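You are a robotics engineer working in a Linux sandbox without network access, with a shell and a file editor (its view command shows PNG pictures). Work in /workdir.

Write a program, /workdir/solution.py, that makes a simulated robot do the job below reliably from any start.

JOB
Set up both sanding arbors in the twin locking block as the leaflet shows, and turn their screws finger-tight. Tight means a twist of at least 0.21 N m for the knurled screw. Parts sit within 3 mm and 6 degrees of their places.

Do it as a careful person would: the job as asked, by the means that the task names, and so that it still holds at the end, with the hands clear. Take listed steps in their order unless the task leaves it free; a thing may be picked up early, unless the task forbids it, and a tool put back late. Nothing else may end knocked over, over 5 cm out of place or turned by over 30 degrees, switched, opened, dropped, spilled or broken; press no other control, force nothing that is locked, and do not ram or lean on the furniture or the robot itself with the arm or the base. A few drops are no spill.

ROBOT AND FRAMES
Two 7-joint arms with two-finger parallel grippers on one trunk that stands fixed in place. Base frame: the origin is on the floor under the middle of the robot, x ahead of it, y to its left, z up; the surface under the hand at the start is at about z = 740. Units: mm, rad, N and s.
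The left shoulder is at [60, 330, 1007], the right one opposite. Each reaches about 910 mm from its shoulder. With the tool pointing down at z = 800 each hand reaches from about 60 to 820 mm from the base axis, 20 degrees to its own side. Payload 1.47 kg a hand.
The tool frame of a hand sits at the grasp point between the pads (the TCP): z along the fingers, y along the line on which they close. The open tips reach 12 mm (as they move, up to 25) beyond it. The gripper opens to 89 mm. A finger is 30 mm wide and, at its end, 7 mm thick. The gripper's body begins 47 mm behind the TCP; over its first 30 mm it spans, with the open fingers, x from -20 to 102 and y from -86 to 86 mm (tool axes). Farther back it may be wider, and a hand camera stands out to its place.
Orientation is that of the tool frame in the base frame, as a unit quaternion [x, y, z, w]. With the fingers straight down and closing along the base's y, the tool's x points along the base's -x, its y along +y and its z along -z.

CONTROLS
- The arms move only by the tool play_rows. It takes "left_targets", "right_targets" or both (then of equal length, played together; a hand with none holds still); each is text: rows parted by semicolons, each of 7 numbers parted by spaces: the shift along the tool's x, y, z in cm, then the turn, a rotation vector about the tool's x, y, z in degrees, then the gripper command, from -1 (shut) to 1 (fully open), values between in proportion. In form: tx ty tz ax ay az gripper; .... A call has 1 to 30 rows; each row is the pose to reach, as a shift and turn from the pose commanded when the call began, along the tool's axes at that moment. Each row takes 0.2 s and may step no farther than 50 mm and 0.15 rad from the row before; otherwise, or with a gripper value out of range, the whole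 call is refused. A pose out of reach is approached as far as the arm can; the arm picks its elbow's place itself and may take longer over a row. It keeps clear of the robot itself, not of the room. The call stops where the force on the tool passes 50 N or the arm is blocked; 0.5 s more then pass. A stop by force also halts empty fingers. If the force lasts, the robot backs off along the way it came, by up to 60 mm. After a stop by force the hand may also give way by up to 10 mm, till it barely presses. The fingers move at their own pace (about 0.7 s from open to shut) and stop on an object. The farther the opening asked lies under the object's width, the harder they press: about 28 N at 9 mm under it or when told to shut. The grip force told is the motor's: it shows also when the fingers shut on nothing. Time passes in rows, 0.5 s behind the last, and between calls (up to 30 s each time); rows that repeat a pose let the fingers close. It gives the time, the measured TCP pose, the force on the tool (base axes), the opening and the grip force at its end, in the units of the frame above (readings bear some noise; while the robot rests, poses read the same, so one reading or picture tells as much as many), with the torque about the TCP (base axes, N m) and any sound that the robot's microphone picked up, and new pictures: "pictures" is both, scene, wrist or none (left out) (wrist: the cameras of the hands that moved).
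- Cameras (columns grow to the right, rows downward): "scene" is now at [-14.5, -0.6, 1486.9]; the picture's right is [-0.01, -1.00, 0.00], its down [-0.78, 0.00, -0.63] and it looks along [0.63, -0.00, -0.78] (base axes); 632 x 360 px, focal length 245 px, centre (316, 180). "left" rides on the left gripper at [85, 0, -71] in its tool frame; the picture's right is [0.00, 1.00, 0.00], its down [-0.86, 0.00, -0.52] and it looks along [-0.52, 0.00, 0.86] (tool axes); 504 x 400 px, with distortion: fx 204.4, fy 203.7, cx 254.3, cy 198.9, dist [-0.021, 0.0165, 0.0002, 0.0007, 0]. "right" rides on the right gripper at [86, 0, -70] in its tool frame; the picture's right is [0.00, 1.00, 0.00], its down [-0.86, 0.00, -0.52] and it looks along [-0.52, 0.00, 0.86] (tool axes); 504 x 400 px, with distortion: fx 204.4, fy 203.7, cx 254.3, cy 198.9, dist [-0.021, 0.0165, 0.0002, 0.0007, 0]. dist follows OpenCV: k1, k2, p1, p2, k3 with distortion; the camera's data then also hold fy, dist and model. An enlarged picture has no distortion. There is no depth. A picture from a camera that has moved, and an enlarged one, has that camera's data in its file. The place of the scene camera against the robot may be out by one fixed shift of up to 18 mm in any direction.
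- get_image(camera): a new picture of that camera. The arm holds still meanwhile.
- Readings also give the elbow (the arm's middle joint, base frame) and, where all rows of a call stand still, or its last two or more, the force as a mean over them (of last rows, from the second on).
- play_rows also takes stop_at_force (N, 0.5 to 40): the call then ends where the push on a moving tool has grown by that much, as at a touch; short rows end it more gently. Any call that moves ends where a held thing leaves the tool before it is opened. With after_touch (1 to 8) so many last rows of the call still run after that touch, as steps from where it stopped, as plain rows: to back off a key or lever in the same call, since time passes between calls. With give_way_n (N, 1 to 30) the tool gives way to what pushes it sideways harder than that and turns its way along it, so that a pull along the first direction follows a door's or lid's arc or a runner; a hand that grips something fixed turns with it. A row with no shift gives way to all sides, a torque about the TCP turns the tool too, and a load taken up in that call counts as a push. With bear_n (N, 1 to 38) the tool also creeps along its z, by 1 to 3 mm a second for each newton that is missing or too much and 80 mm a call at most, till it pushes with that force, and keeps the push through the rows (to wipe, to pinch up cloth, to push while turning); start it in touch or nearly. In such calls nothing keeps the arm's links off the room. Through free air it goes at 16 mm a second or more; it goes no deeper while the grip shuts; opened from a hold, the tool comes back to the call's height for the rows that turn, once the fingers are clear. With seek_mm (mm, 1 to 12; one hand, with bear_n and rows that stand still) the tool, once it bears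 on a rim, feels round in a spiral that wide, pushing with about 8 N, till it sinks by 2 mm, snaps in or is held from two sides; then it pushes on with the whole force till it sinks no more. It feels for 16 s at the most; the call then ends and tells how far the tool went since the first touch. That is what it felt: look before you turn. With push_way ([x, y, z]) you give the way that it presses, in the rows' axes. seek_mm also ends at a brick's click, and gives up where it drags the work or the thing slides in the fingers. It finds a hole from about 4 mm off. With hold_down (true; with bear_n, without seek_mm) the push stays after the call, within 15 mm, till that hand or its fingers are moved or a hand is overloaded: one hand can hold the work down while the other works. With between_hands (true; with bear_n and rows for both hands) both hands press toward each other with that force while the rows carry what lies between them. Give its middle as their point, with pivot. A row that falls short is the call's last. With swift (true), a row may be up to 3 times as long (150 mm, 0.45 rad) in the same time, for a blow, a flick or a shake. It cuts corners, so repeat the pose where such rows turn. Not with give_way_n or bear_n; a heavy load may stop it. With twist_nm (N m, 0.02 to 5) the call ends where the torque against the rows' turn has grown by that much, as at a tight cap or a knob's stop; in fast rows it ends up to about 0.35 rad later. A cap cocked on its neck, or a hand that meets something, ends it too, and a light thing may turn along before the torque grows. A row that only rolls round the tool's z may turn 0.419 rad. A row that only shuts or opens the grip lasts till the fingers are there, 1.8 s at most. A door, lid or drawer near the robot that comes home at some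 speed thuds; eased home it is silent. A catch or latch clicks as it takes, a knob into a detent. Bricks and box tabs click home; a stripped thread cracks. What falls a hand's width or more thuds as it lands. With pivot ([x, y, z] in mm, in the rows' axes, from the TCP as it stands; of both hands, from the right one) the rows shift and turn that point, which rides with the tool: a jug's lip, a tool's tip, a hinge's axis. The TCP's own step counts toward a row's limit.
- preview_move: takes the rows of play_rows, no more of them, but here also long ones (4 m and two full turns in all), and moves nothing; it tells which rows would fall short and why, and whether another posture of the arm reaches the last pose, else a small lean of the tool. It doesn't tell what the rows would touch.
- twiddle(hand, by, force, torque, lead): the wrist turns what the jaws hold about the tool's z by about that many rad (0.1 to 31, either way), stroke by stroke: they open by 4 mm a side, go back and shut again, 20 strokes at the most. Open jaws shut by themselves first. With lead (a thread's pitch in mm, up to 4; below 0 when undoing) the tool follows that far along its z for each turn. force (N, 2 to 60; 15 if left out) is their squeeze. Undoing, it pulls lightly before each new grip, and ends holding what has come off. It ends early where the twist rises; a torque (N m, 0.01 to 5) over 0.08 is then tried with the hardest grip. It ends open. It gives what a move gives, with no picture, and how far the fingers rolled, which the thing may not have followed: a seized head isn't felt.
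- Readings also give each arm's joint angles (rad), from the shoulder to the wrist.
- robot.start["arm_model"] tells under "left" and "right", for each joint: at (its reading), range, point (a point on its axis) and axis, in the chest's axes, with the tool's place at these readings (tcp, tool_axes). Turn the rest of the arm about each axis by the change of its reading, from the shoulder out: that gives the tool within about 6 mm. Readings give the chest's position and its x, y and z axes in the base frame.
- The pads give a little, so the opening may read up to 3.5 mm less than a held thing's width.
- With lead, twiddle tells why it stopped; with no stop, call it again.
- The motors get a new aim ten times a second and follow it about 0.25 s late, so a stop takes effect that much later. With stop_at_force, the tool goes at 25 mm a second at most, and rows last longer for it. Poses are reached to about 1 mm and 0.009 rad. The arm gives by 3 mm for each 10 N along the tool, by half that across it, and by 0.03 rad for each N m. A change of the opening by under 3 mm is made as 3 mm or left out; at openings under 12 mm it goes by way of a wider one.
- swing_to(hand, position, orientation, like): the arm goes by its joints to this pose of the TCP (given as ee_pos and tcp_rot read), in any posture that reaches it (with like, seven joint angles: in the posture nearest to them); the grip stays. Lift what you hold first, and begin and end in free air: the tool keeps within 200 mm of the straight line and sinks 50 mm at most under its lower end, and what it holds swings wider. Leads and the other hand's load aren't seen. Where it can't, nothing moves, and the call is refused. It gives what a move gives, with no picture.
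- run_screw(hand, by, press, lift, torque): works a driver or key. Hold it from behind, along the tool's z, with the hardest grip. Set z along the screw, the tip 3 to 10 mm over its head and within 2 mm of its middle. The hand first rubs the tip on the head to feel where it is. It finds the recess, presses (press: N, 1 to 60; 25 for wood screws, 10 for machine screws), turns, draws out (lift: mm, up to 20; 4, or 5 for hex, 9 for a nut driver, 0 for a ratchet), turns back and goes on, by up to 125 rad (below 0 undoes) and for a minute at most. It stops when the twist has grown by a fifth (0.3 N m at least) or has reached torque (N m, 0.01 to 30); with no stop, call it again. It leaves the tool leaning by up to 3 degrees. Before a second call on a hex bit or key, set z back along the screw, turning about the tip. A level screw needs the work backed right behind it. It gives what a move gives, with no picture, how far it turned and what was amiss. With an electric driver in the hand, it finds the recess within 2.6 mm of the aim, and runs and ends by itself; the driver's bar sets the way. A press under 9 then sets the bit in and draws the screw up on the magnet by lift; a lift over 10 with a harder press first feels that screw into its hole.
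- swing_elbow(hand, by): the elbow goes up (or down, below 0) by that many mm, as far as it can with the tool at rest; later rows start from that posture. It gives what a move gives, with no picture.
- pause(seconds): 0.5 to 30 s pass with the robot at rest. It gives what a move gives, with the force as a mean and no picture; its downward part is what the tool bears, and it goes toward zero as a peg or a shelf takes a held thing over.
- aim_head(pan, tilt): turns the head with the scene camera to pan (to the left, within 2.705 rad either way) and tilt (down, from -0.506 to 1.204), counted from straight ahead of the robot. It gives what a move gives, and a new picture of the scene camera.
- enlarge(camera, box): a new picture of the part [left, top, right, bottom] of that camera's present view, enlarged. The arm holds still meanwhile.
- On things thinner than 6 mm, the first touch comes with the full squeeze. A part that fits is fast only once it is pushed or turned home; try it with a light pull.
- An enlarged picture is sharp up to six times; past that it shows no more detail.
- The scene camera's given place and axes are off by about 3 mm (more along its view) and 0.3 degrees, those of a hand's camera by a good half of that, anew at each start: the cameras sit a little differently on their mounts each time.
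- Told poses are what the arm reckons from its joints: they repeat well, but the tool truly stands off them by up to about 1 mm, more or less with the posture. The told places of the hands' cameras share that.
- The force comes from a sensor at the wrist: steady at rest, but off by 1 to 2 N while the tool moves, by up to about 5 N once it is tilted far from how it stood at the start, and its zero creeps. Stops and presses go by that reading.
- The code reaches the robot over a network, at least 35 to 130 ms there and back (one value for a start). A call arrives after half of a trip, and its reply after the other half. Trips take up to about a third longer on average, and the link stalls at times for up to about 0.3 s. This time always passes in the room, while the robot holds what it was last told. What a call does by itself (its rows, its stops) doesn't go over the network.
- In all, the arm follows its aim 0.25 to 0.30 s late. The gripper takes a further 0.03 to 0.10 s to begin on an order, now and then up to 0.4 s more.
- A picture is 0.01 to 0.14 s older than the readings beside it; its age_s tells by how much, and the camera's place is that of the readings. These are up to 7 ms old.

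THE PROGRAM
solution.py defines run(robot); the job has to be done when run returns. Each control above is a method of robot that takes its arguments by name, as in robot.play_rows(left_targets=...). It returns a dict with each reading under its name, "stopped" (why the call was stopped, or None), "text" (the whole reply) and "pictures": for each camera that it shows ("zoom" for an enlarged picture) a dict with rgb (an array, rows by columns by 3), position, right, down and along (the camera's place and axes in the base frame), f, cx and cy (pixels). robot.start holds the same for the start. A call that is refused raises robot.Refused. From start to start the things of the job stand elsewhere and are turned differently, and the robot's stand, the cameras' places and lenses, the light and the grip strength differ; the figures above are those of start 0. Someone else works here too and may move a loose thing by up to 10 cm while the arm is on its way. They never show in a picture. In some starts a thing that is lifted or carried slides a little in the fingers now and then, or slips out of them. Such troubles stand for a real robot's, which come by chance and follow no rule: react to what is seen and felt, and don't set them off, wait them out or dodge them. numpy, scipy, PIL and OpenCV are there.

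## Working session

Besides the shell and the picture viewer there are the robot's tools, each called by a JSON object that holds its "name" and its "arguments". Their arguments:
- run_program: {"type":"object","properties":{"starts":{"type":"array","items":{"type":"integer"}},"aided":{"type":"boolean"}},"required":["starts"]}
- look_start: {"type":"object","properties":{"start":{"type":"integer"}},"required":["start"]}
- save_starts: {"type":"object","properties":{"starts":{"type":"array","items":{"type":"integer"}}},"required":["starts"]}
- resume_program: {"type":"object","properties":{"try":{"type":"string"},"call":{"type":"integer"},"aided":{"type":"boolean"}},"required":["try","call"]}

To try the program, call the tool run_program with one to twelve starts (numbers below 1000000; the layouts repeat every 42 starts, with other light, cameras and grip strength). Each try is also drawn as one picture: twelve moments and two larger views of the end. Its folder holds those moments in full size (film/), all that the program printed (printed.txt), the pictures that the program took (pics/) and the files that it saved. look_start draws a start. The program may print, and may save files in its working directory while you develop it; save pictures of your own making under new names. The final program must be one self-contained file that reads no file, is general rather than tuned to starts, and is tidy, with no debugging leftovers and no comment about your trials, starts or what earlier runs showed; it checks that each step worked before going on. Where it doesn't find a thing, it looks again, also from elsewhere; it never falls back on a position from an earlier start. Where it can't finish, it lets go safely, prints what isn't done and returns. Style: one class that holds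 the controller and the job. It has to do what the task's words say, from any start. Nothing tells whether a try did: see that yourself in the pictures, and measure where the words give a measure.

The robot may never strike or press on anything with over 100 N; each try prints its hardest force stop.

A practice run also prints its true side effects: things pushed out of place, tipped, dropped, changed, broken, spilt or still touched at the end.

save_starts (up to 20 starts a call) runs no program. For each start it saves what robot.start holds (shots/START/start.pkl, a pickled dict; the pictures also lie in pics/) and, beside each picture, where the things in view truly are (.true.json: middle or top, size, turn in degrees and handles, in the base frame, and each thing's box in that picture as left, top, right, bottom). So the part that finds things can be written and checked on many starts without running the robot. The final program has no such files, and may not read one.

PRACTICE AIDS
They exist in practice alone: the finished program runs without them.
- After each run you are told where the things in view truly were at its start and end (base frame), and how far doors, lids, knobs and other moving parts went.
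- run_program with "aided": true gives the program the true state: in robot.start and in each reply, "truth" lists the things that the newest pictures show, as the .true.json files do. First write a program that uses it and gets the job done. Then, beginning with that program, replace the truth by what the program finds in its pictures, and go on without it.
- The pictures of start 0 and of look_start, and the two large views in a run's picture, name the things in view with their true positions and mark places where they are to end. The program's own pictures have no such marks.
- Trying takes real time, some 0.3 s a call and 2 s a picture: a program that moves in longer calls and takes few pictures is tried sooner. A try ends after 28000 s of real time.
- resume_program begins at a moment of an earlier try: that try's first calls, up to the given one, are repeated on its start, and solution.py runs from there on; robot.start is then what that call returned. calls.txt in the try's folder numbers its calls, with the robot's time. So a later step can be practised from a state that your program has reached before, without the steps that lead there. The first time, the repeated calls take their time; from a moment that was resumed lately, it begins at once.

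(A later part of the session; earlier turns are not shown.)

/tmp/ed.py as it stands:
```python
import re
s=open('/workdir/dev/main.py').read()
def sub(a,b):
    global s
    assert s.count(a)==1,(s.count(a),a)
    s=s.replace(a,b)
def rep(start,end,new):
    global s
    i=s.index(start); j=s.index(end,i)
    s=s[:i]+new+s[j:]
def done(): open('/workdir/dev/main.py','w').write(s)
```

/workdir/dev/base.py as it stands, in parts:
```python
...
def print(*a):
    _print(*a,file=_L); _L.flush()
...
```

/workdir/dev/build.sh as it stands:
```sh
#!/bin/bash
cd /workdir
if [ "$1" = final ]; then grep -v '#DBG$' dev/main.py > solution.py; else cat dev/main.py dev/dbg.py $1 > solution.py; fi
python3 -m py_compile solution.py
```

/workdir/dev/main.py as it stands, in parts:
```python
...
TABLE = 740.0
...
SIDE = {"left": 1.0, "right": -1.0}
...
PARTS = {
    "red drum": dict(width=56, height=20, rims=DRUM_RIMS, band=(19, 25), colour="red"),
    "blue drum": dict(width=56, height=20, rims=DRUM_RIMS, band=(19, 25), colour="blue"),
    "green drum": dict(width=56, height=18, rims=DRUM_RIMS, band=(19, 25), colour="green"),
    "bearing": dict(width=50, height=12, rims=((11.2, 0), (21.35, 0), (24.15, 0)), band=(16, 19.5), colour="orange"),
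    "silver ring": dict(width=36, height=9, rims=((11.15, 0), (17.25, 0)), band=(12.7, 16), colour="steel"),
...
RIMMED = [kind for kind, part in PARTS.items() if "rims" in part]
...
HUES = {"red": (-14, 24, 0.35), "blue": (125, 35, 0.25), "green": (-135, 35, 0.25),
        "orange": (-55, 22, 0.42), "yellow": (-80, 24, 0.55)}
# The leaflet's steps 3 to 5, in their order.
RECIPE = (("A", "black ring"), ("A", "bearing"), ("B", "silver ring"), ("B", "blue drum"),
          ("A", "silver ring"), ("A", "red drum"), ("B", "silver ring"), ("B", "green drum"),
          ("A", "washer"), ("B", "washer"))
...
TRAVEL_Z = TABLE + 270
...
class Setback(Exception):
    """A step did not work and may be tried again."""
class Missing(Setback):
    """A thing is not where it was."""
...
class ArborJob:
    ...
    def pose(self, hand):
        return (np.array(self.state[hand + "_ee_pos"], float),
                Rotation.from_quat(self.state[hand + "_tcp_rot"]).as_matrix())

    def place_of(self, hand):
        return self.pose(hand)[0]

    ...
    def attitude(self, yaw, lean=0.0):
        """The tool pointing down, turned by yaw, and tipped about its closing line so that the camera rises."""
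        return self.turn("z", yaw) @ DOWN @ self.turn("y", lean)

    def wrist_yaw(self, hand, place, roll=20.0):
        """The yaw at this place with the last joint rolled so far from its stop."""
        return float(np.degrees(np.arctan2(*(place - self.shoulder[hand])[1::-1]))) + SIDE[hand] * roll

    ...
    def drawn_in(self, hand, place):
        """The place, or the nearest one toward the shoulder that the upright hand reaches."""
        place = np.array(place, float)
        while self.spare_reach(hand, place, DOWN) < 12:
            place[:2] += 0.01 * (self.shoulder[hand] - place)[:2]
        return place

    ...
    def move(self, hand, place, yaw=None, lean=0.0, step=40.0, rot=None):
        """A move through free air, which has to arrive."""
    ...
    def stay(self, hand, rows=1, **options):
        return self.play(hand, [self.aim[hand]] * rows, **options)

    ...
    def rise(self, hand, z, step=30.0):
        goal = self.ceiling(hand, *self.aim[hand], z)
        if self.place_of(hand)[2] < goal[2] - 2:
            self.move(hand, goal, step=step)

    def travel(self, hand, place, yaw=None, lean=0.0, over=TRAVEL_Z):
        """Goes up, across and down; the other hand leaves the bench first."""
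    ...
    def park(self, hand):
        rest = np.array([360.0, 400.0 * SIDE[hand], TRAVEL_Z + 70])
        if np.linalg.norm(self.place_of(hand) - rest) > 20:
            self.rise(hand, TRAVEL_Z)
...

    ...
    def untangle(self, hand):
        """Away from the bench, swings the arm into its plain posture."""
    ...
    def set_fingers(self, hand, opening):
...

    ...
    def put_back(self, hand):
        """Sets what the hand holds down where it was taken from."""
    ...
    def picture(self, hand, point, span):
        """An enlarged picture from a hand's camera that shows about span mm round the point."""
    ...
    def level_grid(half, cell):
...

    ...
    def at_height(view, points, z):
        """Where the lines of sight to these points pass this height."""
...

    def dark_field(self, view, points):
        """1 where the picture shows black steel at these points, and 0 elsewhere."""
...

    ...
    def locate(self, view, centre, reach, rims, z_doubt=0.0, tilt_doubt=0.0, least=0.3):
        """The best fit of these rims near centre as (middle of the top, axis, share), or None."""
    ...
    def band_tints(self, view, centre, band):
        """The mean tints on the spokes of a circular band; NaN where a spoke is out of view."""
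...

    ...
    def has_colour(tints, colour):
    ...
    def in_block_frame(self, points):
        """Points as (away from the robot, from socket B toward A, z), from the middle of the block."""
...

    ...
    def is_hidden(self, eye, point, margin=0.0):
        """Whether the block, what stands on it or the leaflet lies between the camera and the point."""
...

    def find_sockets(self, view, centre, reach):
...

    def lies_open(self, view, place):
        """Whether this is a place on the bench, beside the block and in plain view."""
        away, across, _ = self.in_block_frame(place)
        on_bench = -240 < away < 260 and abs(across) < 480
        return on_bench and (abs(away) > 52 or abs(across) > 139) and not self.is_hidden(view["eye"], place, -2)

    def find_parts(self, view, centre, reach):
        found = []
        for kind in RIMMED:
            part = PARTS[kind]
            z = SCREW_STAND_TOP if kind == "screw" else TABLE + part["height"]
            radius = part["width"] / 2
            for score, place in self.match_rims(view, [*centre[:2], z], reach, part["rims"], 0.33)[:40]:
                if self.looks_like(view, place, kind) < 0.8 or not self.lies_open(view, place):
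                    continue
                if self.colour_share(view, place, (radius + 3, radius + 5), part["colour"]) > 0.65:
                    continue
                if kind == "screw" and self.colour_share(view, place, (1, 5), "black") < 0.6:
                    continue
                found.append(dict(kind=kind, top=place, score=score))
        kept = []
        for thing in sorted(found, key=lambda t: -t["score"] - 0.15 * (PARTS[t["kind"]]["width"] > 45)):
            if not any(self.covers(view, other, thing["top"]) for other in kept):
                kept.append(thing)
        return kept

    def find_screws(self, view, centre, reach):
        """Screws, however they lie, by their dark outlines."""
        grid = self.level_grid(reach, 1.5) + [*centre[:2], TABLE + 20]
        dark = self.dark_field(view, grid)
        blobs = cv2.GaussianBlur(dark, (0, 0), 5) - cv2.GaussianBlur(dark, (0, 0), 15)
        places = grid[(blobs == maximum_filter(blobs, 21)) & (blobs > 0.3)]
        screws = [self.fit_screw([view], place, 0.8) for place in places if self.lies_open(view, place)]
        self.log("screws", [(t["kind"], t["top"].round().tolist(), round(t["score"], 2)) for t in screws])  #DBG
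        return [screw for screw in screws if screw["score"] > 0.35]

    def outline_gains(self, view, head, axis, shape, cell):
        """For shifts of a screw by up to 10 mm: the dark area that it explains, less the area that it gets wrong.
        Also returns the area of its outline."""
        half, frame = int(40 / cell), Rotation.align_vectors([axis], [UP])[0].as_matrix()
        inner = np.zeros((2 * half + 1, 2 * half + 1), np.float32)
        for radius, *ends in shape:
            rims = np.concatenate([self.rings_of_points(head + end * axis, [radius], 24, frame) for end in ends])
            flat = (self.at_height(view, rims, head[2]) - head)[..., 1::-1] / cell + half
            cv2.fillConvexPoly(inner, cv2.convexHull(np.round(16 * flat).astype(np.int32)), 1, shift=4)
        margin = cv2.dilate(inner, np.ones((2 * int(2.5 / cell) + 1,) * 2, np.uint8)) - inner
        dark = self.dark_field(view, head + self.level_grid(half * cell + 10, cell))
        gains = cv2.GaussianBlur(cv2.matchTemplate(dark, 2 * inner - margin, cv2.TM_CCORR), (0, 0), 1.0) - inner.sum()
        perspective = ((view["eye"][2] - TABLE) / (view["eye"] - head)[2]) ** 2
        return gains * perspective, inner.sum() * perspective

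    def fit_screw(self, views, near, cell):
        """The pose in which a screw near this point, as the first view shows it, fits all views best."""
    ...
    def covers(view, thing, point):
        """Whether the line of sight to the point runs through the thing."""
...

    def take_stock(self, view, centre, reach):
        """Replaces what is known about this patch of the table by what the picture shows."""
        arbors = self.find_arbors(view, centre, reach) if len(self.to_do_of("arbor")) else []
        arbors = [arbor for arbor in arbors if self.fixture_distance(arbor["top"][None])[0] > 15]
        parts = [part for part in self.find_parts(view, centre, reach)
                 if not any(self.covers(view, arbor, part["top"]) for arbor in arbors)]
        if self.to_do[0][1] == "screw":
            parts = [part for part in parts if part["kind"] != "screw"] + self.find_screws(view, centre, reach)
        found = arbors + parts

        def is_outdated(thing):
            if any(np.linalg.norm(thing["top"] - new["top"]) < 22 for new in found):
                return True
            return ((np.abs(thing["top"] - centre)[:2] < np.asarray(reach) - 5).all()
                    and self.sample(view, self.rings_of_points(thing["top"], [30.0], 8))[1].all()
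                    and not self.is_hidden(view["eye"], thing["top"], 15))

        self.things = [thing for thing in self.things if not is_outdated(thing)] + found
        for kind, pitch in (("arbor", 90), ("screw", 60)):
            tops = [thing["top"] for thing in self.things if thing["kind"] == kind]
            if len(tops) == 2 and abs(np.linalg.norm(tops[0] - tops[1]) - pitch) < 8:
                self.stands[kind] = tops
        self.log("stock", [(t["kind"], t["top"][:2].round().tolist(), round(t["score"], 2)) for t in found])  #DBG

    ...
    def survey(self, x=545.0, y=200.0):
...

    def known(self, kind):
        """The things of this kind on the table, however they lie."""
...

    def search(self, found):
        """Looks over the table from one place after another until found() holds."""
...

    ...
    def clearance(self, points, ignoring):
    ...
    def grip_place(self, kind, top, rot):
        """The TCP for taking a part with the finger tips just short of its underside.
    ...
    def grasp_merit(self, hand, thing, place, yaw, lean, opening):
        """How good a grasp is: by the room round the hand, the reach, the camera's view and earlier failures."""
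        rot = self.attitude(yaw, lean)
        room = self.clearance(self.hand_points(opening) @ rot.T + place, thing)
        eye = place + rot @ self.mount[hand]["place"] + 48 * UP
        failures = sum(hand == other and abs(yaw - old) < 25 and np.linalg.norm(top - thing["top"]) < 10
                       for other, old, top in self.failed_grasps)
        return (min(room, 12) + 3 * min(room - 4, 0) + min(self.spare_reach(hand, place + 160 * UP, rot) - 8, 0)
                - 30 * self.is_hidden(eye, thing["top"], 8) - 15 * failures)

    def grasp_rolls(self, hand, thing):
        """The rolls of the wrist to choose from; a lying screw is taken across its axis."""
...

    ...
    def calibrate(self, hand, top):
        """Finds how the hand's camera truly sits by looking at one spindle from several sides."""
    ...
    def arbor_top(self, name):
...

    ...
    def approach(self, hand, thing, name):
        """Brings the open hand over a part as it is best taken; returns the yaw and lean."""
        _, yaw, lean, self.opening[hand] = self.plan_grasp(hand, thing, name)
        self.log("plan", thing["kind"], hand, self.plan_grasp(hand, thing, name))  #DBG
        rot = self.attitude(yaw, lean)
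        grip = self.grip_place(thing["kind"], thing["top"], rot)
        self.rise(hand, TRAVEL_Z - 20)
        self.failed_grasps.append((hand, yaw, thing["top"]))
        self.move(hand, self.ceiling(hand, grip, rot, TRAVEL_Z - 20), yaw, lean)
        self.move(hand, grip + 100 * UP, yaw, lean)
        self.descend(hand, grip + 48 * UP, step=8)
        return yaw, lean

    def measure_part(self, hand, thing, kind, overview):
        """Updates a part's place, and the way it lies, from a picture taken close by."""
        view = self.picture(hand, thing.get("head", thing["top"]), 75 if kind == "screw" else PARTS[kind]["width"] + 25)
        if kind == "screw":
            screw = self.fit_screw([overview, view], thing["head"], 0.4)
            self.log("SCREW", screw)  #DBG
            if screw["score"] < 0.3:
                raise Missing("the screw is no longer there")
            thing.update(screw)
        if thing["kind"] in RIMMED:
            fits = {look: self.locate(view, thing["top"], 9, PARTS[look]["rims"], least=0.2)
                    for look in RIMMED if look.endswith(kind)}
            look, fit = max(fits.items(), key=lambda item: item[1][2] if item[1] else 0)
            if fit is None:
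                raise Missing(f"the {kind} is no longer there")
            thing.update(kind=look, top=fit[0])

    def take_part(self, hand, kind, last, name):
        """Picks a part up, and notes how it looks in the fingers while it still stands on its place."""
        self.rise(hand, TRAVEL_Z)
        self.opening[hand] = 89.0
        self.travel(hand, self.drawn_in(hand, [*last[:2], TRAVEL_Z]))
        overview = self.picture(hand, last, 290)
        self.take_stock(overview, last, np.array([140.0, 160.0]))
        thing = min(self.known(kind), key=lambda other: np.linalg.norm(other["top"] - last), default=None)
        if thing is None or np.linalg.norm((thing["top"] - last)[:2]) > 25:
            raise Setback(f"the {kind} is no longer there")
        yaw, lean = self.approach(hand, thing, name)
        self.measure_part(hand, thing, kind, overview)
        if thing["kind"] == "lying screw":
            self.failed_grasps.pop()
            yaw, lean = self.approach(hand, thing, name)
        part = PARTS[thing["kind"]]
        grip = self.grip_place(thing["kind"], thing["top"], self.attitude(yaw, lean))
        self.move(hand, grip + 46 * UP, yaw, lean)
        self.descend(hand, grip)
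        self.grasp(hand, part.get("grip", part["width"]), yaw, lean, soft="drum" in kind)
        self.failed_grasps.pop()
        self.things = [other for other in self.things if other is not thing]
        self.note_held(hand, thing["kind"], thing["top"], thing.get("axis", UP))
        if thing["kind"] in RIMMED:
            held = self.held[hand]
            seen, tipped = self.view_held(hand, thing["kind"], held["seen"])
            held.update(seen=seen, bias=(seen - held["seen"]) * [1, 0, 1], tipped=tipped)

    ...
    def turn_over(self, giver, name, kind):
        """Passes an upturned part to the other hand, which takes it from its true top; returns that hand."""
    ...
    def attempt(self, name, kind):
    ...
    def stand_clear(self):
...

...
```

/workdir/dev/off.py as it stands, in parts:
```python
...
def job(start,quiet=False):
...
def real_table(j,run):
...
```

```bash
cd /workdir; cat > /tmp/e3.py <<'E'
exec(open('/tmp/ed.py').read())
sub('''"yellow": (-80, 24, 0.55)}''','''"yellow": (-80, 24, 0.55), "wood": (-48, 16, 0.17)}''')
rep('''    def find_screws(self, view, centre, reach):''','''    def outline_gains(''','''    def find_fallen_screws(self, view, centre, reach, others):
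        """Screws, however they lie, by their dark outlines on wood; away from the other things."""
        grid = self.level_grid(reach, 1.5) + [*centre[:2], TABLE + 20]
        dark = self.dark_field(view, grid)
        blobs = cv2.GaussianBlur(dark, (0, 0), 5) - cv2.GaussianBlur(dark, (0, 0), 15)
        found = []
        for place in grid[(blobs == maximum_filter(blobs, 21)) & (blobs > 0.3)]:
            if any(self.covers(view, other, place) for other in others + found) or not self.lies_open(view, place):
                continue
            surroundings = self.band_tints(view, place, (24, 30))
            if np.isfinite(surroundings).all() and self.has_colour(surroundings, "wood").mean() > 0.4:
                found.append(self.fit_screw([view], place, 0.8))
        self.log("screws", [(t["kind"], t["top"].round().tolist(), round(t["score"], 2)) for t in found])  #DBG
        return [screw for screw in found if screw["score"] > 0.2]

''')
sub('''            parts = [part for part in parts if part["kind"] != "screw"] + self.find_screws(view, centre, reach)
''','''            parts += self.find_fallen_screws(view, centre, reach, parts)
''')
sub('''        view = self.picture(hand, thing.get("head", thing["top"]), 75 if kind == "screw" else PARTS[kind]["width"] + 25)
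        if kind == "screw":
            screw = self.fit_screw([overview, view], thing["head"], 0.4)''','''        middle = thing.get("head", thing["top"])
        view = self.picture(hand, middle, 70 if kind == "screw" else PARTS[kind]["width"] + 25)
        if kind == "screw":
            screw = self.fit_screw([overview, view], middle, 0.4)''')
sub('''        failures = sum(hand == other and abs(yaw - old) < 25 and np.linalg.norm(top - thing["top"]) < 10
                       for other, old, top in self.failed_grasps)''','''        failures = sum(1.0 if hand == other and abs(yaw - old) < 25 else 0.4
                       for other, old, top in self.failed_grasps if np.linalg.norm(top - thing["top"]) < 12)''')
done()
E
python3 /tmp/e3.py
cat > /tmp/t3.py <<'E'
import sys; sys.path.insert(0,'/workdir/dev')
from off import *
import json
for s in (2,5,9,13,16,18):
    run=f'020_start{s}'; j=job(s,True); real_table(j,run); j.to_do=[('A','screw')]
    for n in (1,2,3,4):
        v=view(j,run,n); j.sockets=j.sockets or j.find_sockets(v,np.array([v['tcp'][0]+45,v['tcp'][1],TABLE]),np.array([250.,300])) or {}
    for n in (1,2,3,4,13,14):
        v=view(j,run,n); j.things=[]; j.take_stock(v,np.array([v['tcp'][0]+45,v['tcp'][1],TABLE]),np.array([250.,300]))
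        print(s,n,[(t['kind'],t['top'].round().tolist(),round(t['score'],2),'head' in t) for t in j.known('screw')])
# regular close looks
for run in sorted(glob.glob('/workdir/runs/01[4-9]_*')+glob.glob('/workdir/runs/020_*')):
    run=os.path.basename(run); s=int(run.split('start')[1])
    try: L=open(f'/workdir/runs/{run}/log.txt').read().split('\n')
    except: continue
    j=job(s,True)
    try: real_table(j,run)
    except Exception as e: continue
    for l in L:
        m=re.search(r'calib (\w+) \[(.*?)\] \[(.*?)\]',l)
        if m: j.camera_error[m[1]]=np.r_[np.array(m[2].split(),float),np.radians(np.array(m[3].split(),float))]
    last=[]
    for i,l in enumerate(L):
        m=re.search(r'\. pic (\d+)',l)
        if m: last.append(int(m[1]))
        m=re.search(r'locate \[(.*?) 783\. *\] -> \(array\(\[(.*?)\]',l)
        if m:
            top=np.array([*map(float,m[1].split()),783.]); rim=np.array(m[2].split(','),float)
            f=j.fit_screw([view(j,run,last[-2]),view(j,run,last[-1])],top,0.4)
            best={}
            for a,b in j.fits: key=(b['kind'][:2],round(b['head'][2]-740)); best[key]=max(best.get(key,-9),a)
            mx=max(best.values())
            print(run,last[-1],f['kind'],f['top']-rim,round(f['score'],2),{f'{a}{b}':round(float(x/mx),2) for (a,b),x in best.items()})
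E
python3 /tmp/t3.py
```

```text
2 1 [('lying screw', [765.0, 439.0, 784.0], 0.7, True)]
2 2 [('screw', [625.0, -312.0, 783.0], 0.73, False), ('screw', [627.0, -252.0, 783.0], 0.72, False)]
2 3 [('lying screw', [654.0, -228.0, 784.0], 0.69, True)]
2 4 [('screw', [627.0, -251.0, 783.0], 0.72, False), ('screw', [624.0, -311.0, 783.0], 0.67, False), ('lying screw', [493.0, 208.0, 758.0], 0.25, True)]
2 13 [('lying screw', [768.0, 438.0, 784.0], 0.7, True)]
2 14 [('screw', [509.0, -202.0, 783.0], 0.7, False), ('screw', [565.0, -214.0, 783.0], 0.59, False), ('lying screw', [367.0, -362.0, 784.0], 0.49, True)]
5 1 [('lying screw', [759.0, 452.0, 784.0], 0.71, True)]
5 2 [('screw', [648.0, -321.0, 783.0], 0.71, False), ('screw', [630.0, -265.0, 783.0], 0.69, False)]
5 3 [('lying screw', [643.0, -229.0, 784.0], 0.72, True)]
5 4 [('screw', [629.0, -263.0, 783.0], 0.58, False), ('screw', [647.0, -320.0, 783.0], 0.52, False), ('lying screw', [648.0, 230.0, 784.0], 0.7, True)]
5 13 [('lying screw', [755.0, 448.0, 784.0], 0.7, True)]
5 14 [('screw', [535.0, -337.0, 783.0], 0.72, False), ('screw', [540.0, -293.0, 783.0], 0.42, False)]
9 1 []
9 2 [('screw', [695.0, -337.0, 783.0], 0.65, False), ('screw', [702.0, -277.0, 783.0], 0.62, False)]
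9 3 []
9 4 [('screw', [696.0, -336.0, 783.0], 0.56, False), ('screw', [702.0, -276.0, 783.0], 0.55, False), ('lying screw', [662.0, 226.0, 784.0], 0.71, True)]
9 13 []
9 14 [('screw', [609.0, -265.0, 783.0], 0.77, False), ('lying screw', [625.0, -367.0, 758.0], 0.73, True)]
13 1 []
13 2 [('screw', [610.0, -285.0, 783.0], 0.69, False), ('screw', [612.0, -344.0, 783.0], 0.69, False), ('lying screw', [367.0, -364.0, 784.0], 0.46, True)]
13 3 []
13 4 [('screw', [609.0, -283.0, 783.0], 0.7, False), ('screw', [613.0, -343.0, 783.0], 0.57, False), ('lying screw', [650.0, 215.0, 784.0], 0.7, True)]
13 13 []
13 14 [('screw', [515.0, -263.0, 783.0], 0.71, False), ('screw', [508.0, -222.0, 783.0], 0.7, False)]
16 1 []
16 2 [('screw', [653.0, -328.0, 783.0], 0.77, False), ('screw', [618.0, -280.0, 783.0], 0.77, False)]
16 3 []
16 4 [('screw', [617.0, -280.0, 783.0], 0.65, False), ('screw', [652.0, -328.0, 783.0], 0.64, False), ('lying screw', [644.0, 232.0, 784.0], 0.7, True)]
16 13 []
16 14 [('lying screw', [535.0, -366.0, 758.0], 0.66, True), ('upturned screw', [555.0, -231.0, 777.0], 0.67, True)]
18 1 []
18 2 [('screw', [716.0, -338.0, 783.0], 0.62, False), ('screw', [711.0, -278.0, 783.0], 0.61, False), ('screw', [491.0, 61.0, 783.0], 0.41, False)]
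18 3 [('screw', [509.0, 212.0, 783.0], 0.34, False)]
18 4 [('screw', [715.0, -337.0, 783.0], 0.67, False), ('screw', [711.0, -277.0, 783.0], 0.6, False)]
18 13 []
18 14 [('screw', [629.0, -336.0, 783.0], 0.65, False), ('screw', [467.0, -319.0, 783.0], 0.45, False)]
017_start0 96 screw [ 0.13 -0.07  0.  ] 0.77 {'sc37': 1.0, 'sc31': 0.99, 'sc57': 0.52, 'up6': 0.67, 'up32': 0.91, 'ly15': 0.72, 'ly41': 0.83}
017_start0 105 screw [ 4.21 -0.82 -6.  ] 0.79 {'sc37': 0.97, 'sc31': 1.0, 'sc57': 0.53, 'up6': 0.67, 'up32': 0.93, 'ly15': 0.72, 'ly41': 0.81}
017_start1 81 screw [-0.15 -0.19  0.  ] 0.76 {'sc37': 1.0, 'sc31': 0.98, 'sc57': 0.5, 'up6': 0.62, 'up32': 0.91, 'ly15': 0.67, 'ly41': 0.85}
017_start1 90 screw [0.19 0.19 0.  ] 0.78 {'sc37': 1.0, 'sc31': 0.98, 'sc57': 0.49, 'up6': 0.61, 'up32': 0.9, 'ly15': 0.67, 'ly41': 0.84}
017_start10 72 screw [ 3.76 -1.08 -6.  ] 0.8 {'sc37': 0.99, 'sc31': 1.0, 'sc57': 0.46, 'up6': 0.66, 'up32': 0.91, 'ly15': 0.7, 'ly41': 0.81}
017_start10 81 screw [0.   0.37 0.  ] 0.75 {'sc37': 1.0, 'sc31': 0.99, 'sc57': 0.5, 'up6': 0.65, 'up32': 0.92, 'ly15': 0.71, 'ly41': 0.84}
017_start11 72 screw [0.15 0.07 0.  ] 0.74 {'sc37': 1.0, 'sc31': 1.0, 'sc57': 0.47, 'up6': 0.64, 'up32': 0.91, 'ly15': 0.7, 'ly41': 0.83}
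017_start11 81 screw [0.22 0.12 0.  ] 0.75 {'sc37': 1.0, 'sc31': 0.84, 'sc57': 0.38, 'up6': 0.32, 'up32': 0.84, 'ly15': 0.35, 'ly41': 0.84}
017_start11 85 screw [ 0.14 -0.08  0.  ] 0.74 {'sc37': 1.0, 'sc31': 0.85, 'sc57': 0.4, 'up6': 0.34, 'up32': 0.86, 'ly15': 0.37, 'ly41': 0.84}
017_start11 89 screw [0.16 0.19 0.  ] 0.74 {'sc37': 1.0, 'sc31': 0.83, 'sc57': 0.4, 'up6': 0.31, 'up32': 0.84, 'ly15': 0.34, 'ly41': 0.84}
017_start11 93 screw [0.13 0.16 0.  ] 0.75 {'sc37': 1.0, 'sc31': 0.85, 'sc57': 0.38, 'up6': 0.33, 'up32': 0.86, 'ly15': 0.37, 'ly41': 0.84}
017_start11 97 screw [ 0.17 -0.07  0.  ] 0.75 {'sc37': 1.0, 'sc31': 0.83, 'sc57': 0.38, 'up6': 0.32, 'up32': 0.84, 'ly15': 0.35, 'ly41': 0.84}
017_start11 101 screw [0.22 0.02 0.  ] 0.74 {'sc37': 1.0, 'sc31': 0.85, 'sc57': 0.38, 'up6': 0.34, 'up32': 0.86, 'ly15': 0.38, 'ly41': 0.84}
017_start11 105 screw [0.31 0.09 0.  ] 0.75 {'sc37': 1.0, 'sc31': 0.84, 'sc57': 0.37, 'up6': 0.32, 'up32': 0.85, 'ly15': 0.37, 'ly41': 0.83}
017_start11 109 screw [0.15 0.08 0.  ] 0.74 {'sc37': 1.0, 'sc31': 0.85, 'sc57': 0.39, 'up6': 0.32, 'up32': 0.86, 'ly15': 0.36, 'ly41': 0.84}
017_start3 71 screw [ 0.2  -0.13  0.  ] 0.8 {'sc37': 1.0, 'sc31': 0.97, 'sc57': 0.52, 'up6': 0.65, 'up32': 0.91, 'ly15': 0.7, 'ly41': 0.84}
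017_start3 80 screw [0.21 0.06 0.  ] 0.81 {'sc37': 1.0, 'sc31': 0.97, 'sc57': 0.48, 'up6': 0.65, 'up32': 0.9, 'ly15': 0.71, 'ly41': 0.82}
017_start5 77 screw [ 3.87 -1.44 -6.  ] 0.78 {'sc37': 0.98, 'sc31': 1.0, 'sc57': 0.49, 'up6': 0.66, 'up32': 0.91, 'ly15': 0.7, 'ly41': 0.81}
017_start5 86 screw [ 4.29 -0.96 -6.  ] 0.76 {'sc37': 0.96, 'sc31': 1.0, 'sc57': 0.46, 'up6': 0.65, 'up32': 0.9, 'ly15': 0.69, 'ly41': 0.79}
017_start6 73 screw [ 0.02 -0.06  0.  ] 0.71 {'sc37': 1.0, 'sc31': 0.98, 'sc57': 0.45, 'up6': 0.55, 'up32': 0.9, 'ly15': 0.62, 'ly41': 0.82}
017_start6 82 screw [ 3.95 -0.55 -6.  ] 0.79 {'sc37': 0.98, 'sc31': 1.0, 'sc57': 0.49, 'up6': 0.66, 'up32': 0.91, 'ly15': 0.72, 'ly41': 0.82}
017_start8 82 screw [ 4.31 -0.67 -6.  ] 0.8 {'sc37': 0.99, 'sc31': 1.0, 'sc57': 0.49, 'up6': 0.66, 'up32': 0.91, 'ly15': 0.7, 'ly41': 0.82}
017_start8 91 screw [ 4.02 -0.68 -6.  ] 0.76 {'sc37': 1.0, 'sc31': 1.0, 'sc57': 0.48, 'up6': 0.63, 'up32': 0.9, 'ly15': 0.66, 'ly41': 0.83}
018_start18 17 screw [ 2.53 -3.4  -6.  ] 0.69 {'sc37': 1.0, 'sc31': 1.0, 'sc57': 0.29, 'up6': 0.5, 'up32': 0.91, 'ly15': 0.56, 'ly41': 0.78}
018_start18 20 screw [ 2.59 -3.34 -6.  ] 0.73 {'sc37': 0.97, 'sc31': 1.0, 'sc57': 0.31, 'up6': 0.57, 'up32': 0.9, 'ly15': 0.63, 'ly41': 0.77}
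018_start18 23 lying screw [-4.87  0.75  0.54] 0.6 {'sc37': 0.94, 'sc31': 0.96, 'sc57': 0.71, 'up6': 0.64, 'up32': 0.95, 'ly15': 0.77, 'ly41': 1.0}
018_start18 26 lying screw [-5.4   0.21  0.54] 0.63 {'sc37': 0.96, 'sc31': 0.97, 'sc57': 0.79, 'up6': 0.64, 'up32': 0.96, 'ly15': 0.78, 'ly41': 1.0}
018_start18 29 screw [ 2.57 -3.33 -6.  ] 0.73 {'sc37': 0.97, 'sc31': 1.0, 'sc57': 0.32, 'up6': 0.56, 'up32': 0.9, 'ly15': 0.62, 'ly41': 0.77}
018_start18 32 screw [ 2.44 -3.   -6.  ] 0.74 {'sc37': 0.97, 'sc31': 1.0, 'sc57': 0.32, 'up6': 0.56, 'up32': 0.91, 'ly15': 0.63, 'ly41': 0.77}
018_start18 35 lying screw [-5.68  0.34  0.54] 0.61 {'sc37': 0.96, 'sc31': 0.99, 'sc57': 0.76, 'up6': 0.67, 'up32': 0.95, 'ly15': 0.8, 'ly41': 1.0}
018_start18 38 lying screw [-6.08  0.53  0.54] 0.64 {'sc37': 0.96, 'sc31': 0.97, 'sc57': 0.74, 'up6': 0.64, 'up32': 0.95, 'ly15': 0.76, 'ly41': 1.0}
018_start3 19 screw [ 4.23 -0.77 -6.  ] 0.81 {'sc37': 0.99, 'sc31': 1.0, 'sc57': 0.49, 'up6': 0.66, 'up32': 0.92, 'ly15': 0.71, 'ly41': 0.83}
018_start3 22 screw [ 4.04 -0.8  -6.  ] 0.82 {'sc37': 1.0, 'sc31': 1.0, 'sc57': 0.47, 'up6': 0.66, 'up32': 0.91, 'ly15': 0.72, 'ly41': 0.83}
018_start3 25 screw [ 3.92 -1.36 -6.  ] 0.81 {'sc37': 0.97, 'sc31': 1.0, 'sc57': 0.43, 'up6': 0.66, 'up32': 0.91, 'ly15': 0.73, 'ly41': 0.79}
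018_start3 28 screw [ 3.76 -1.34 -6.  ] 0.82 {'sc37': 0.95, 'sc31': 1.0, 'sc57': 0.44, 'up6': 0.68, 'up32': 0.92, 'ly15': 0.73, 'ly41': 0.78}
018_start3 31 screw [ 3.94 -0.66 -6.  ] 0.81 {'sc37': 0.97, 'sc31': 1.0, 'sc57': 0.45, 'up6': 0.66, 'up32': 0.92, 'ly15': 0.7, 'ly41': 0.81}
018_start3 34 screw [ 3.73 -0.86 -6.  ] 0.82 {'sc37': 1.0, 'sc31': 1.0, 'sc57': 0.49, 'up6': 0.67, 'up32': 0.92, 'ly15': 0.73, 'ly41': 0.84}
018_start3 37 screw [ 3.38 -0.64 -6.  ] 0.83 {'sc37': 0.99, 'sc31': 1.0, 'sc57': 0.6, 'up6': 0.65, 'up32': 0.95, 'ly15': 0.71, 'ly41': 0.83}
018_start3 40 screw [ 3.9  -0.65 -6.  ] 0.83 {'sc37': 0.99, 'sc31': 1.0, 'sc57': 0.58, 'up6': 0.66, 'up32': 0.93, 'ly15': 0.72, 'ly41': 0.82}
019_start10 23 screw [-0.22 -0.03  0.  ] 0.76 {'sc37': 1.0, 'sc31': 0.98, 'sc57': 0.54, 'up6': 0.63, 'up32': 0.9, 'ly15': 0.68, 'ly41': 0.85}
019_start10 27 screw [-0.16  0.25  0.  ] 0.78 {'sc37': 1.0, 'sc31': 0.95, 'sc57': 0.55, 'up6': 0.61, 'up32': 0.89, 'ly15': 0.68, 'ly41': 0.86}
019_start5 23 screw [ 3.87 -2.07 -6.  ] 0.71 {'sc37': 0.93, 'sc31': 1.0, 'sc57': 0.39, 'up6': 0.7, 'up32': 0.89, 'ly15': 0.73, 'ly41': 0.75}
019_start5 27 screw [ 3.75 -1.95 -6.  ] 0.74 {'sc37': 0.93, 'sc31': 1.0, 'sc57': 0.4, 'up6': 0.72, 'up32': 0.89, 'ly15': 0.75, 'ly41': 0.75}
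019_start6 23 screw [ 3.65 -2.32 -6.  ] 0.76 {'sc37': 0.96, 'sc31': 1.0, 'sc57': 0.36, 'up6': 0.61, 'up32': 0.9, 'ly15': 0.67, 'ly41': 0.78}
019_start6 27 screw [ 3.14 -2.89 -6.  ] 0.77 {'sc37': 0.93, 'sc31': 1.0, 'sc57': 0.31, 'up6': 0.62, 'up32': 0.9, 'ly15': 0.69, 'ly41': 0.74}
020_start13 6 screw [ 3.11 -3.15 -6.  ] 0.74 {'sc37': 0.91, 'sc31': 1.0, 'sc57': 0.27, 'up6': 0.66, 'up32': 0.89, 'ly15': 0.72, 'ly41': 0.69}
020_start13 10 screw [ 3.8  -1.65 -6.  ] 0.72 {'sc37': 0.92, 'sc31': 1.0, 'sc57': 0.37, 'up6': 0.75, 'up32': 0.89, 'ly15': 0.77, 'ly41': 0.72}
020_start16 6 screw [-0.02  0.24  0.  ] 0.76 {'sc37': 1.0, 'sc31': 1.0, 'sc57': 0.5, 'up6': 0.67, 'up32': 0.92, 'ly15': 0.71, 'ly41': 0.82}
020_start16 10 screw [ 3.93 -1.01 -6.  ] 0.81 {'sc37': 0.97, 'sc31': 1.0, 'sc57': 0.45, 'up6': 0.7, 'up32': 0.91, 'ly15': 0.75, 'ly41': 0.79}
020_start18 6 screw [ 0.82 -0.37  0.  ] 0.68 {'sc37': 1.0, 'sc31': 0.99, 'sc57': 0.31, 'up6': 0.49, 'up32': 0.91, 'ly15': 0.56, 'ly41': 0.79}
020_start18 10 lying screw [-5.59  0.27  0.54] 0.62 {'sc37': 0.97, 'sc31': 0.97, 'sc57': 0.82, 'up6': 0.62, 'up32': 0.99, 'ly15': 0.76, 'ly41': 1.0}
020_start2 6 screw [-0.06  0.16  0.  ] 0.77 {'sc37': 1.0, 'sc31': 1.0, 'sc57': 0.51, 'up6': 0.65, 'up32': 0.92, 'ly15': 0.71, 'ly41': 0.84}
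020_start2 10 screw [0.09 0.18 0.  ] 0.76 {'sc37': 1.0, 'sc31': 1.0, 'sc57': 0.49, 'up6': 0.68, 'up32': 0.92, 'ly15': 0.73, 'ly41': 0.82}
020_start5 6 screw [ 3.9  -1.99 -6.  ] 0.73 {'sc37': 0.93, 'sc31': 1.0, 'sc57': 0.39, 'up6': 0.69, 'up32': 0.89, 'ly15': 0.72, 'ly41': 0.75}
020_start5 10 screw [ 4.42 -1.68 -6.  ] 0.7 {'sc37': 0.92, 'sc31': 1.0, 'sc57': 0.36, 'up6': 0.71, 'up32': 0.88, 'ly15': 0.73, 'ly41': 0.73}
020_start9 6 screw [ 0.44 -0.12  0.  ] 0.74 {'sc37': 1.0, 'sc31': 0.99, 'sc57': 0.38, 'up6': 0.56, 'up32': 0.91, 'ly15': 0.63, 'ly41': 0.82}
020_start9 10 screw [ 0.  -0.5  0. ] 0.73 {'sc37': 1.0, 'sc31': 0.77, 'sc57': 0.74, 'up6': 0.15, 'up32': 0.87, 'ly15': 0.23, 'ly41': 0.93}
```

```bash
cd /workdir; cat > /tmp/e4.py <<'E'
exec(open('/tmp/ed.py').read())
rep('''    def lies_open(self, view, place):''','''    def find_parts(self''','''    def lies_open(self, view, place):
        """Whether this is a place on the bench, beside the block, that neither a fixture nor an open finger hides."""
        away, across, _ = self.in_block_frame(place)
        beside, along, _ = view["rot"].T @ (self.at_height(view, place, view["tcp"][2] - 12) - view["tcp"])
        return (-222 < away < 260 and abs(across) < 480 and (abs(away) > 52 or abs(across) > 139)
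                and (beside > 22 or abs(along) < 35) and not self.is_hidden(view["eye"], place, -2))

''')
rep('''    def measure_part(self, hand, thing, kind, overview):''','''        part = PARTS[thing["kind"]]
        grip = self.grip_place(thing["kind"], thing["top"], self.attitude(yaw, lean))''','''    def is_fallen_screw(self, thing):
        in_stand = any(np.linalg.norm(thing["top"] - top) < 5 for top in self.stands.get("screw", ()))
        return thing["kind"].endswith("screw") and not in_stand

    def study_screw(self, hand, thing, overview):
        """Finds out from two more sides how a screw lies that is not in its stand."""
        middle, views = thing.get("head", thing["top"]), [overview]
        for roll in (100, 200):
            self.travel(hand, self.drawn_in(hand, [*middle[:2], TRAVEL_Z - 20]), self.wrist_yaw(hand, middle, roll))
            self.stay(hand)
            if not self.is_hidden(self.place_of(hand) + self.pose(hand)[1] @ self.mount[hand]["place"], middle, 12):
                views.append(self.picture(hand, middle, 90))
        thing.update(self.fit_screw(views, middle, 0.6))
        self.log("STUDY", len(views), thing)  #DBG
        return views

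    def measure_part(self, hand, thing, kind, earlier_views):
        """Updates a part's place, and the way it lies, from a picture taken close by."""
        middle = thing.get("head", thing["top"])
        view = self.picture(hand, middle, PARTS[kind]["width"] + (42 if earlier_views else 25))
        if earlier_views:
            thing.update(self.fit_screw([view, *earlier_views], middle, 0.4))
            self.log("SCREW", thing)  #DBG
            if thing["score"] < 0.3:
                raise Missing("the screw is no longer there")
        if thing["kind"] in RIMMED:
            fits = {look: self.locate(view, thing["top"], 9, PARTS[look]["rims"], least=0.2)
                    for look in RIMMED if look.endswith(kind)}
            look, fit = max(fits.items(), key=lambda item: item[1][2] if item[1] else 0)
            if fit is None:
                raise Missing(f"the {kind} is no longer there")
            thing.update(kind=look, top=fit[0])

    def take_part(self, hand, kind, last, name):
        """Picks a part up, and notes how it looks in the fingers while it still stands on its place."""
        self.rise(hand, TRAVEL_Z)
        self.opening[hand] = 89.0
        self.travel(hand, self.drawn_in(hand, [*last[:2], TRAVEL_Z]))
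        overview = self.picture(hand, last, 290)
        self.take_stock(overview, last, np.array([140.0, 160.0]))
        thing = min(self.known(kind), key=lambda other: np.linalg.norm(other["top"] - last), default=None)
        if thing is None or np.linalg.norm((thing["top"] - last)[:2]) > 25:
            raise Setback(f"the {kind} is no longer there")
        views = self.study_screw(hand, thing, overview) if self.is_fallen_screw(thing) else []
        yaw, lean = self.approach(hand, thing, name)
        self.measure_part(hand, thing, kind, views)
        if thing["kind"] == "lying screw":
            yaws = [self.wrist_yaw(hand, thing["top"], roll) for roll in self.grasp_rolls(hand, thing)]
            yaw = min(yaws, key=lambda other: abs(other - yaw))
''')
sub('''        self.rise(hand, TRAVEL_Z - 20)
        self.failed_grasps.append''','''        self.failed_grasps.append''')
done()
E
python3 /tmp/e4.py; sed -i '/^# regular close looks/,$d' /tmp/t3.py; python3 /tmp/t3.py | grep -v "\[\]"; grep -n "def take_part" -A40 dev/main.py
```

```text
2 2 [('screw', [625.0, -312.0, 783.0], 0.73, False), ('screw', [627.0, -252.0, 783.0], 0.72, False)]
2 4 [('screw', [627.0, -251.0, 783.0], 0.72, False), ('screw', [624.0, -311.0, 783.0], 0.67, False), ('lying screw', [493.0, 208.0, 758.0], 0.25, True)]
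2 14 [('screw', [509.0, -202.0, 783.0], 0.7, False), ('screw', [565.0, -214.0, 783.0], 0.59, False)]
5 2 [('screw', [648.0, -321.0, 783.0], 0.71, False), ('screw', [630.0, -265.0, 783.0], 0.69, False)]
5 4 [('screw', [629.0, -263.0, 783.0], 0.58, False), ('screw', [647.0, -320.0, 783.0], 0.52, False)]
5 14 [('screw', [535.0, -337.0, 783.0], 0.72, False), ('screw', [540.0, -293.0, 783.0], 0.42, False)]
9 2 [('screw', [695.0, -337.0, 783.0], 0.65, False), ('screw', [702.0, -277.0, 783.0], 0.62, False)]
9 4 [('screw', [696.0, -336.0, 783.0], 0.56, False), ('screw', [702.0, -276.0, 783.0], 0.55, False)]
9 14 [('screw', [609.0, -265.0, 783.0], 0.77, False), ('lying screw', [625.0, -367.0, 758.0], 0.73, True)]
13 2 [('screw', [610.0, -285.0, 783.0], 0.69, False), ('screw', [612.0, -344.0, 783.0], 0.69, False)]
13 4 [('screw', [609.0, -283.0, 783.0], 0.7, False), ('screw', [613.0, -343.0, 783.0], 0.57, False)]
13 14 [('screw', [515.0, -263.0, 783.0], 0.71, False), ('screw', [508.0, -222.0, 783.0], 0.7, False)]
16 2 [('screw', [653.0, -328.0, 783.0], 0.77, False), ('screw', [618.0, -280.0, 783.0], 0.77, False)]
16 4 [('screw', [617.0, -280.0, 783.0], 0.65, False), ('screw', [652.0, -328.0, 783.0], 0.64, False)]
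16 14 [('lying screw', [535.0, -366.0, 758.0], 0.66, True), ('upturned screw', [555.0, -231.0, 777.0], 0.67, True)]
18 2 [('screw', [716.0, -338.0, 783.0], 0.62, False), ('screw', [711.0, -278.0, 783.0], 0.61, False), ('screw', [491.0, 61.0, 783.0], 0.41, False)]
18 3 [('screw', [509.0, 212.0, 783.0], 0.34, False)]
18 4 [('screw', [715.0, -337.0, 783.0], 0.67, False), ('screw', [711.0, -277.0, 783.0], 0.6, False)]
18 14 [('screw', [629.0, -336.0, 783.0], 0.65, False), ('screw', [467.0, -319.0, 783.0], 0.45, False)]
1042:    def take_part(self, hand, kind, last, name):
1043-        """Picks a part up, and notes how it looks in the fingers while it still stands on its place."""
1044-        self.rise(hand, TRAVEL_Z)
1045-        self.opening[hand] = 89.0
1046-        self.travel(hand, self.drawn_in(hand, [*last[:2], TRAVEL_Z]))
1047-        overview = self.picture(hand, last, 290)
1048-        self.take_stock(overview, last, np.array([140.0, 160.0]))
1049-        thing = min(self.known(kind), key=lambda other: np.linalg.norm(other["top"] - last), default=None)
1050-        if thing is None or np.linalg.norm((thing["top"] - last)[:2]) > 25:
1051-            raise Setback(f"the {kind} is no longer there")
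1052-        views = self.study_screw(hand, thing, overview) if self.is_fallen_screw(thing) else []
1053-        yaw, lean = self.approach(hand, thing, name)
1054-        self.measure_part(hand, thing, kind, views)
1055-        if thing["kind"] == "lying screw":
1056-            yaws = [self.wrist_yaw(hand, thing["top"], roll) for roll in self.grasp_rolls(hand, thing)]
1057-            yaw = min(yaws, key=lambda other: abs(other - yaw))
1058-        part = PARTS[thing["kind"]]
1059-        grip = self.grip_place(thing["kind"], thing["top"], self.attitude(yaw, lean))
1060-        self.move(hand, grip + 46 * UP, yaw, lean)
1061-        self.descend(hand, grip)
1062-        self.grasp(hand, part.get("grip", part["width"]), yaw, lean, soft="drum" in kind)
1063-        self.failed_grasps.pop()
1064-        self.things = [other for other in self.things if other is not thing]
1065-        self.note_held(hand, thing["kind"], thing["top"], thing.get("axis", UP))
1066-        if thing["kind"] in RIMMED:
1067-            held = self.held[hand]
1068-            seen, tipped = self.view_held(hand, thing["kind"], held["seen"])
1069-            held.update(seen=seen, bias=(seen - held["seen"]) * [1, 0, 1], tipped=tipped)
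1070-
1071-    def note_held(self, hand, kind, top, axis):
1072-        """Notes where the held part's top is in the tool frame, and the lean with which its axis is upright."""
1073-        place, rot = self.pose(hand)
1074-        self.held[hand].update(kind=kind, seen=rot.T @ (top - place) * [1, 0, 1], bias=np.zeros(3), tipped=0.0,
1075-                               upright=float(np.degrees(np.arctan2(axis @ rot[:, 0], -axis @ rot[:, 2]))))
1076-
1077-    def turn_over(self, giver, name, kind):
1078-        """Passes an upturned part to the other hand, which takes it from its true top; returns that hand."""
1079-        taker, held, part = OTHER[giver], self.held[giver], PARTS[kind]
1080-        lean = self.arbor_stance(taker, name)[1]
1081-        rooms = {hand: MEETING + [0, 110 * SIDE[hand], 0] for hand in SIDE}
1082-        spare_places = [np.array([MEETING[0] - 30, y, TABLE + 25]) for y in range(-120, 121, 40)]
```

```bash
cd /workdir; cat > /tmp/e5.py <<'E'
exec(open('/tmp/ed.py').read())
sub('''            yaws = [self.wrist_yaw(hand, thing["top"], roll) for roll in self.grasp_rolls(hand, thing)]
            yaw = min(yaws, key=lambda other: abs(other - yaw))
''','''            askew = (np.degrees(np.arctan2(*thing["axis"][1::-1])) - yaw + 90) % 180 - 90
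            if abs(askew) > 20:
                raise Setback("the screw lies otherwise than it seemed")
            yaw += askew
''')
done()
E
python3 /tmp/e5.py
cat > /tmp/p.py <<'E'
import json
class P(ArborJob):
    def tell(self, tag):
        t = [(x['centre'], x['tilt']) for x in self.robot.get_image(camera='right')['truth'] if tag in x['name'] and 'stand' not in x['name']]
        self.log('TRUTH', json.dumps(t))
    def stack_top_height(self, name):
        return super().stack_top_height(name) - 1.5
def run(robot):
    j = P(robot); j.to_do = [("B", "arbor"), ("A", "arbor"), ("A", "washer"), ("B", "washer"), ("A", "screw"), ("B", "screw")]
    for n, k in RECIPE[:8]: j.stacks[n].append(k)
    for h in SIDE: j.untangle(h)
    j.search(lambda: j.sockets)
    seed = int(robot.start['left_ee_pos'][0] * 10); rng = np.random.default_rng(seed)
    try:
        for _ in range(2): j.attempt(*j.to_do[0]); j.to_do.pop(0)
        j.calibrate('right', j.arbor_top('B'))
        for _ in range(2): j.attempt(*j.to_do[0]); j.to_do.pop(0)
        for k, s in enumerate([t for t in j.known('screw') if t['score'] > .5]):
            j.take_part('right', 'screw', s['top'], 'B'); j.rise('right', 900, step=25)
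            if k == 1:
                keep = PARTS['screw']; PARTS['screw'] = dict(width=8, height=20)
                j.turn_over('right', 'A', 'screw'); PARTS['screw'] = keep
                j.put_back('left'); j.park('left')
            else:
                cands = [np.array([x, y, 760.]) for x in range(480, 640, 15) for y in range(-320, -160, 15)]
                at = max(cands, key=lambda c: j.clearance(c[None], None))
                yaw = j.wrist_yaw('right', at, rng.uniform(20, 200))
                j.move('right', np.array([*at[:2], 900]), yaw, 0)
                j.move('right', np.array([*at[:2], 815]), yaw, 24); j.set_fingers('right', 44)
            j.survey(); j.tell('screw')
        while j.to_do: j.attempt(*j.to_do[0]); j.to_do.pop(0)
    except (GiveUp, Setback) as e:
        j.log('ERR', repr(e))
    j.stand_clear(); j.dbg_scene()
E
dev/build.sh /tmp/p.py
```

```text
(no output)
```

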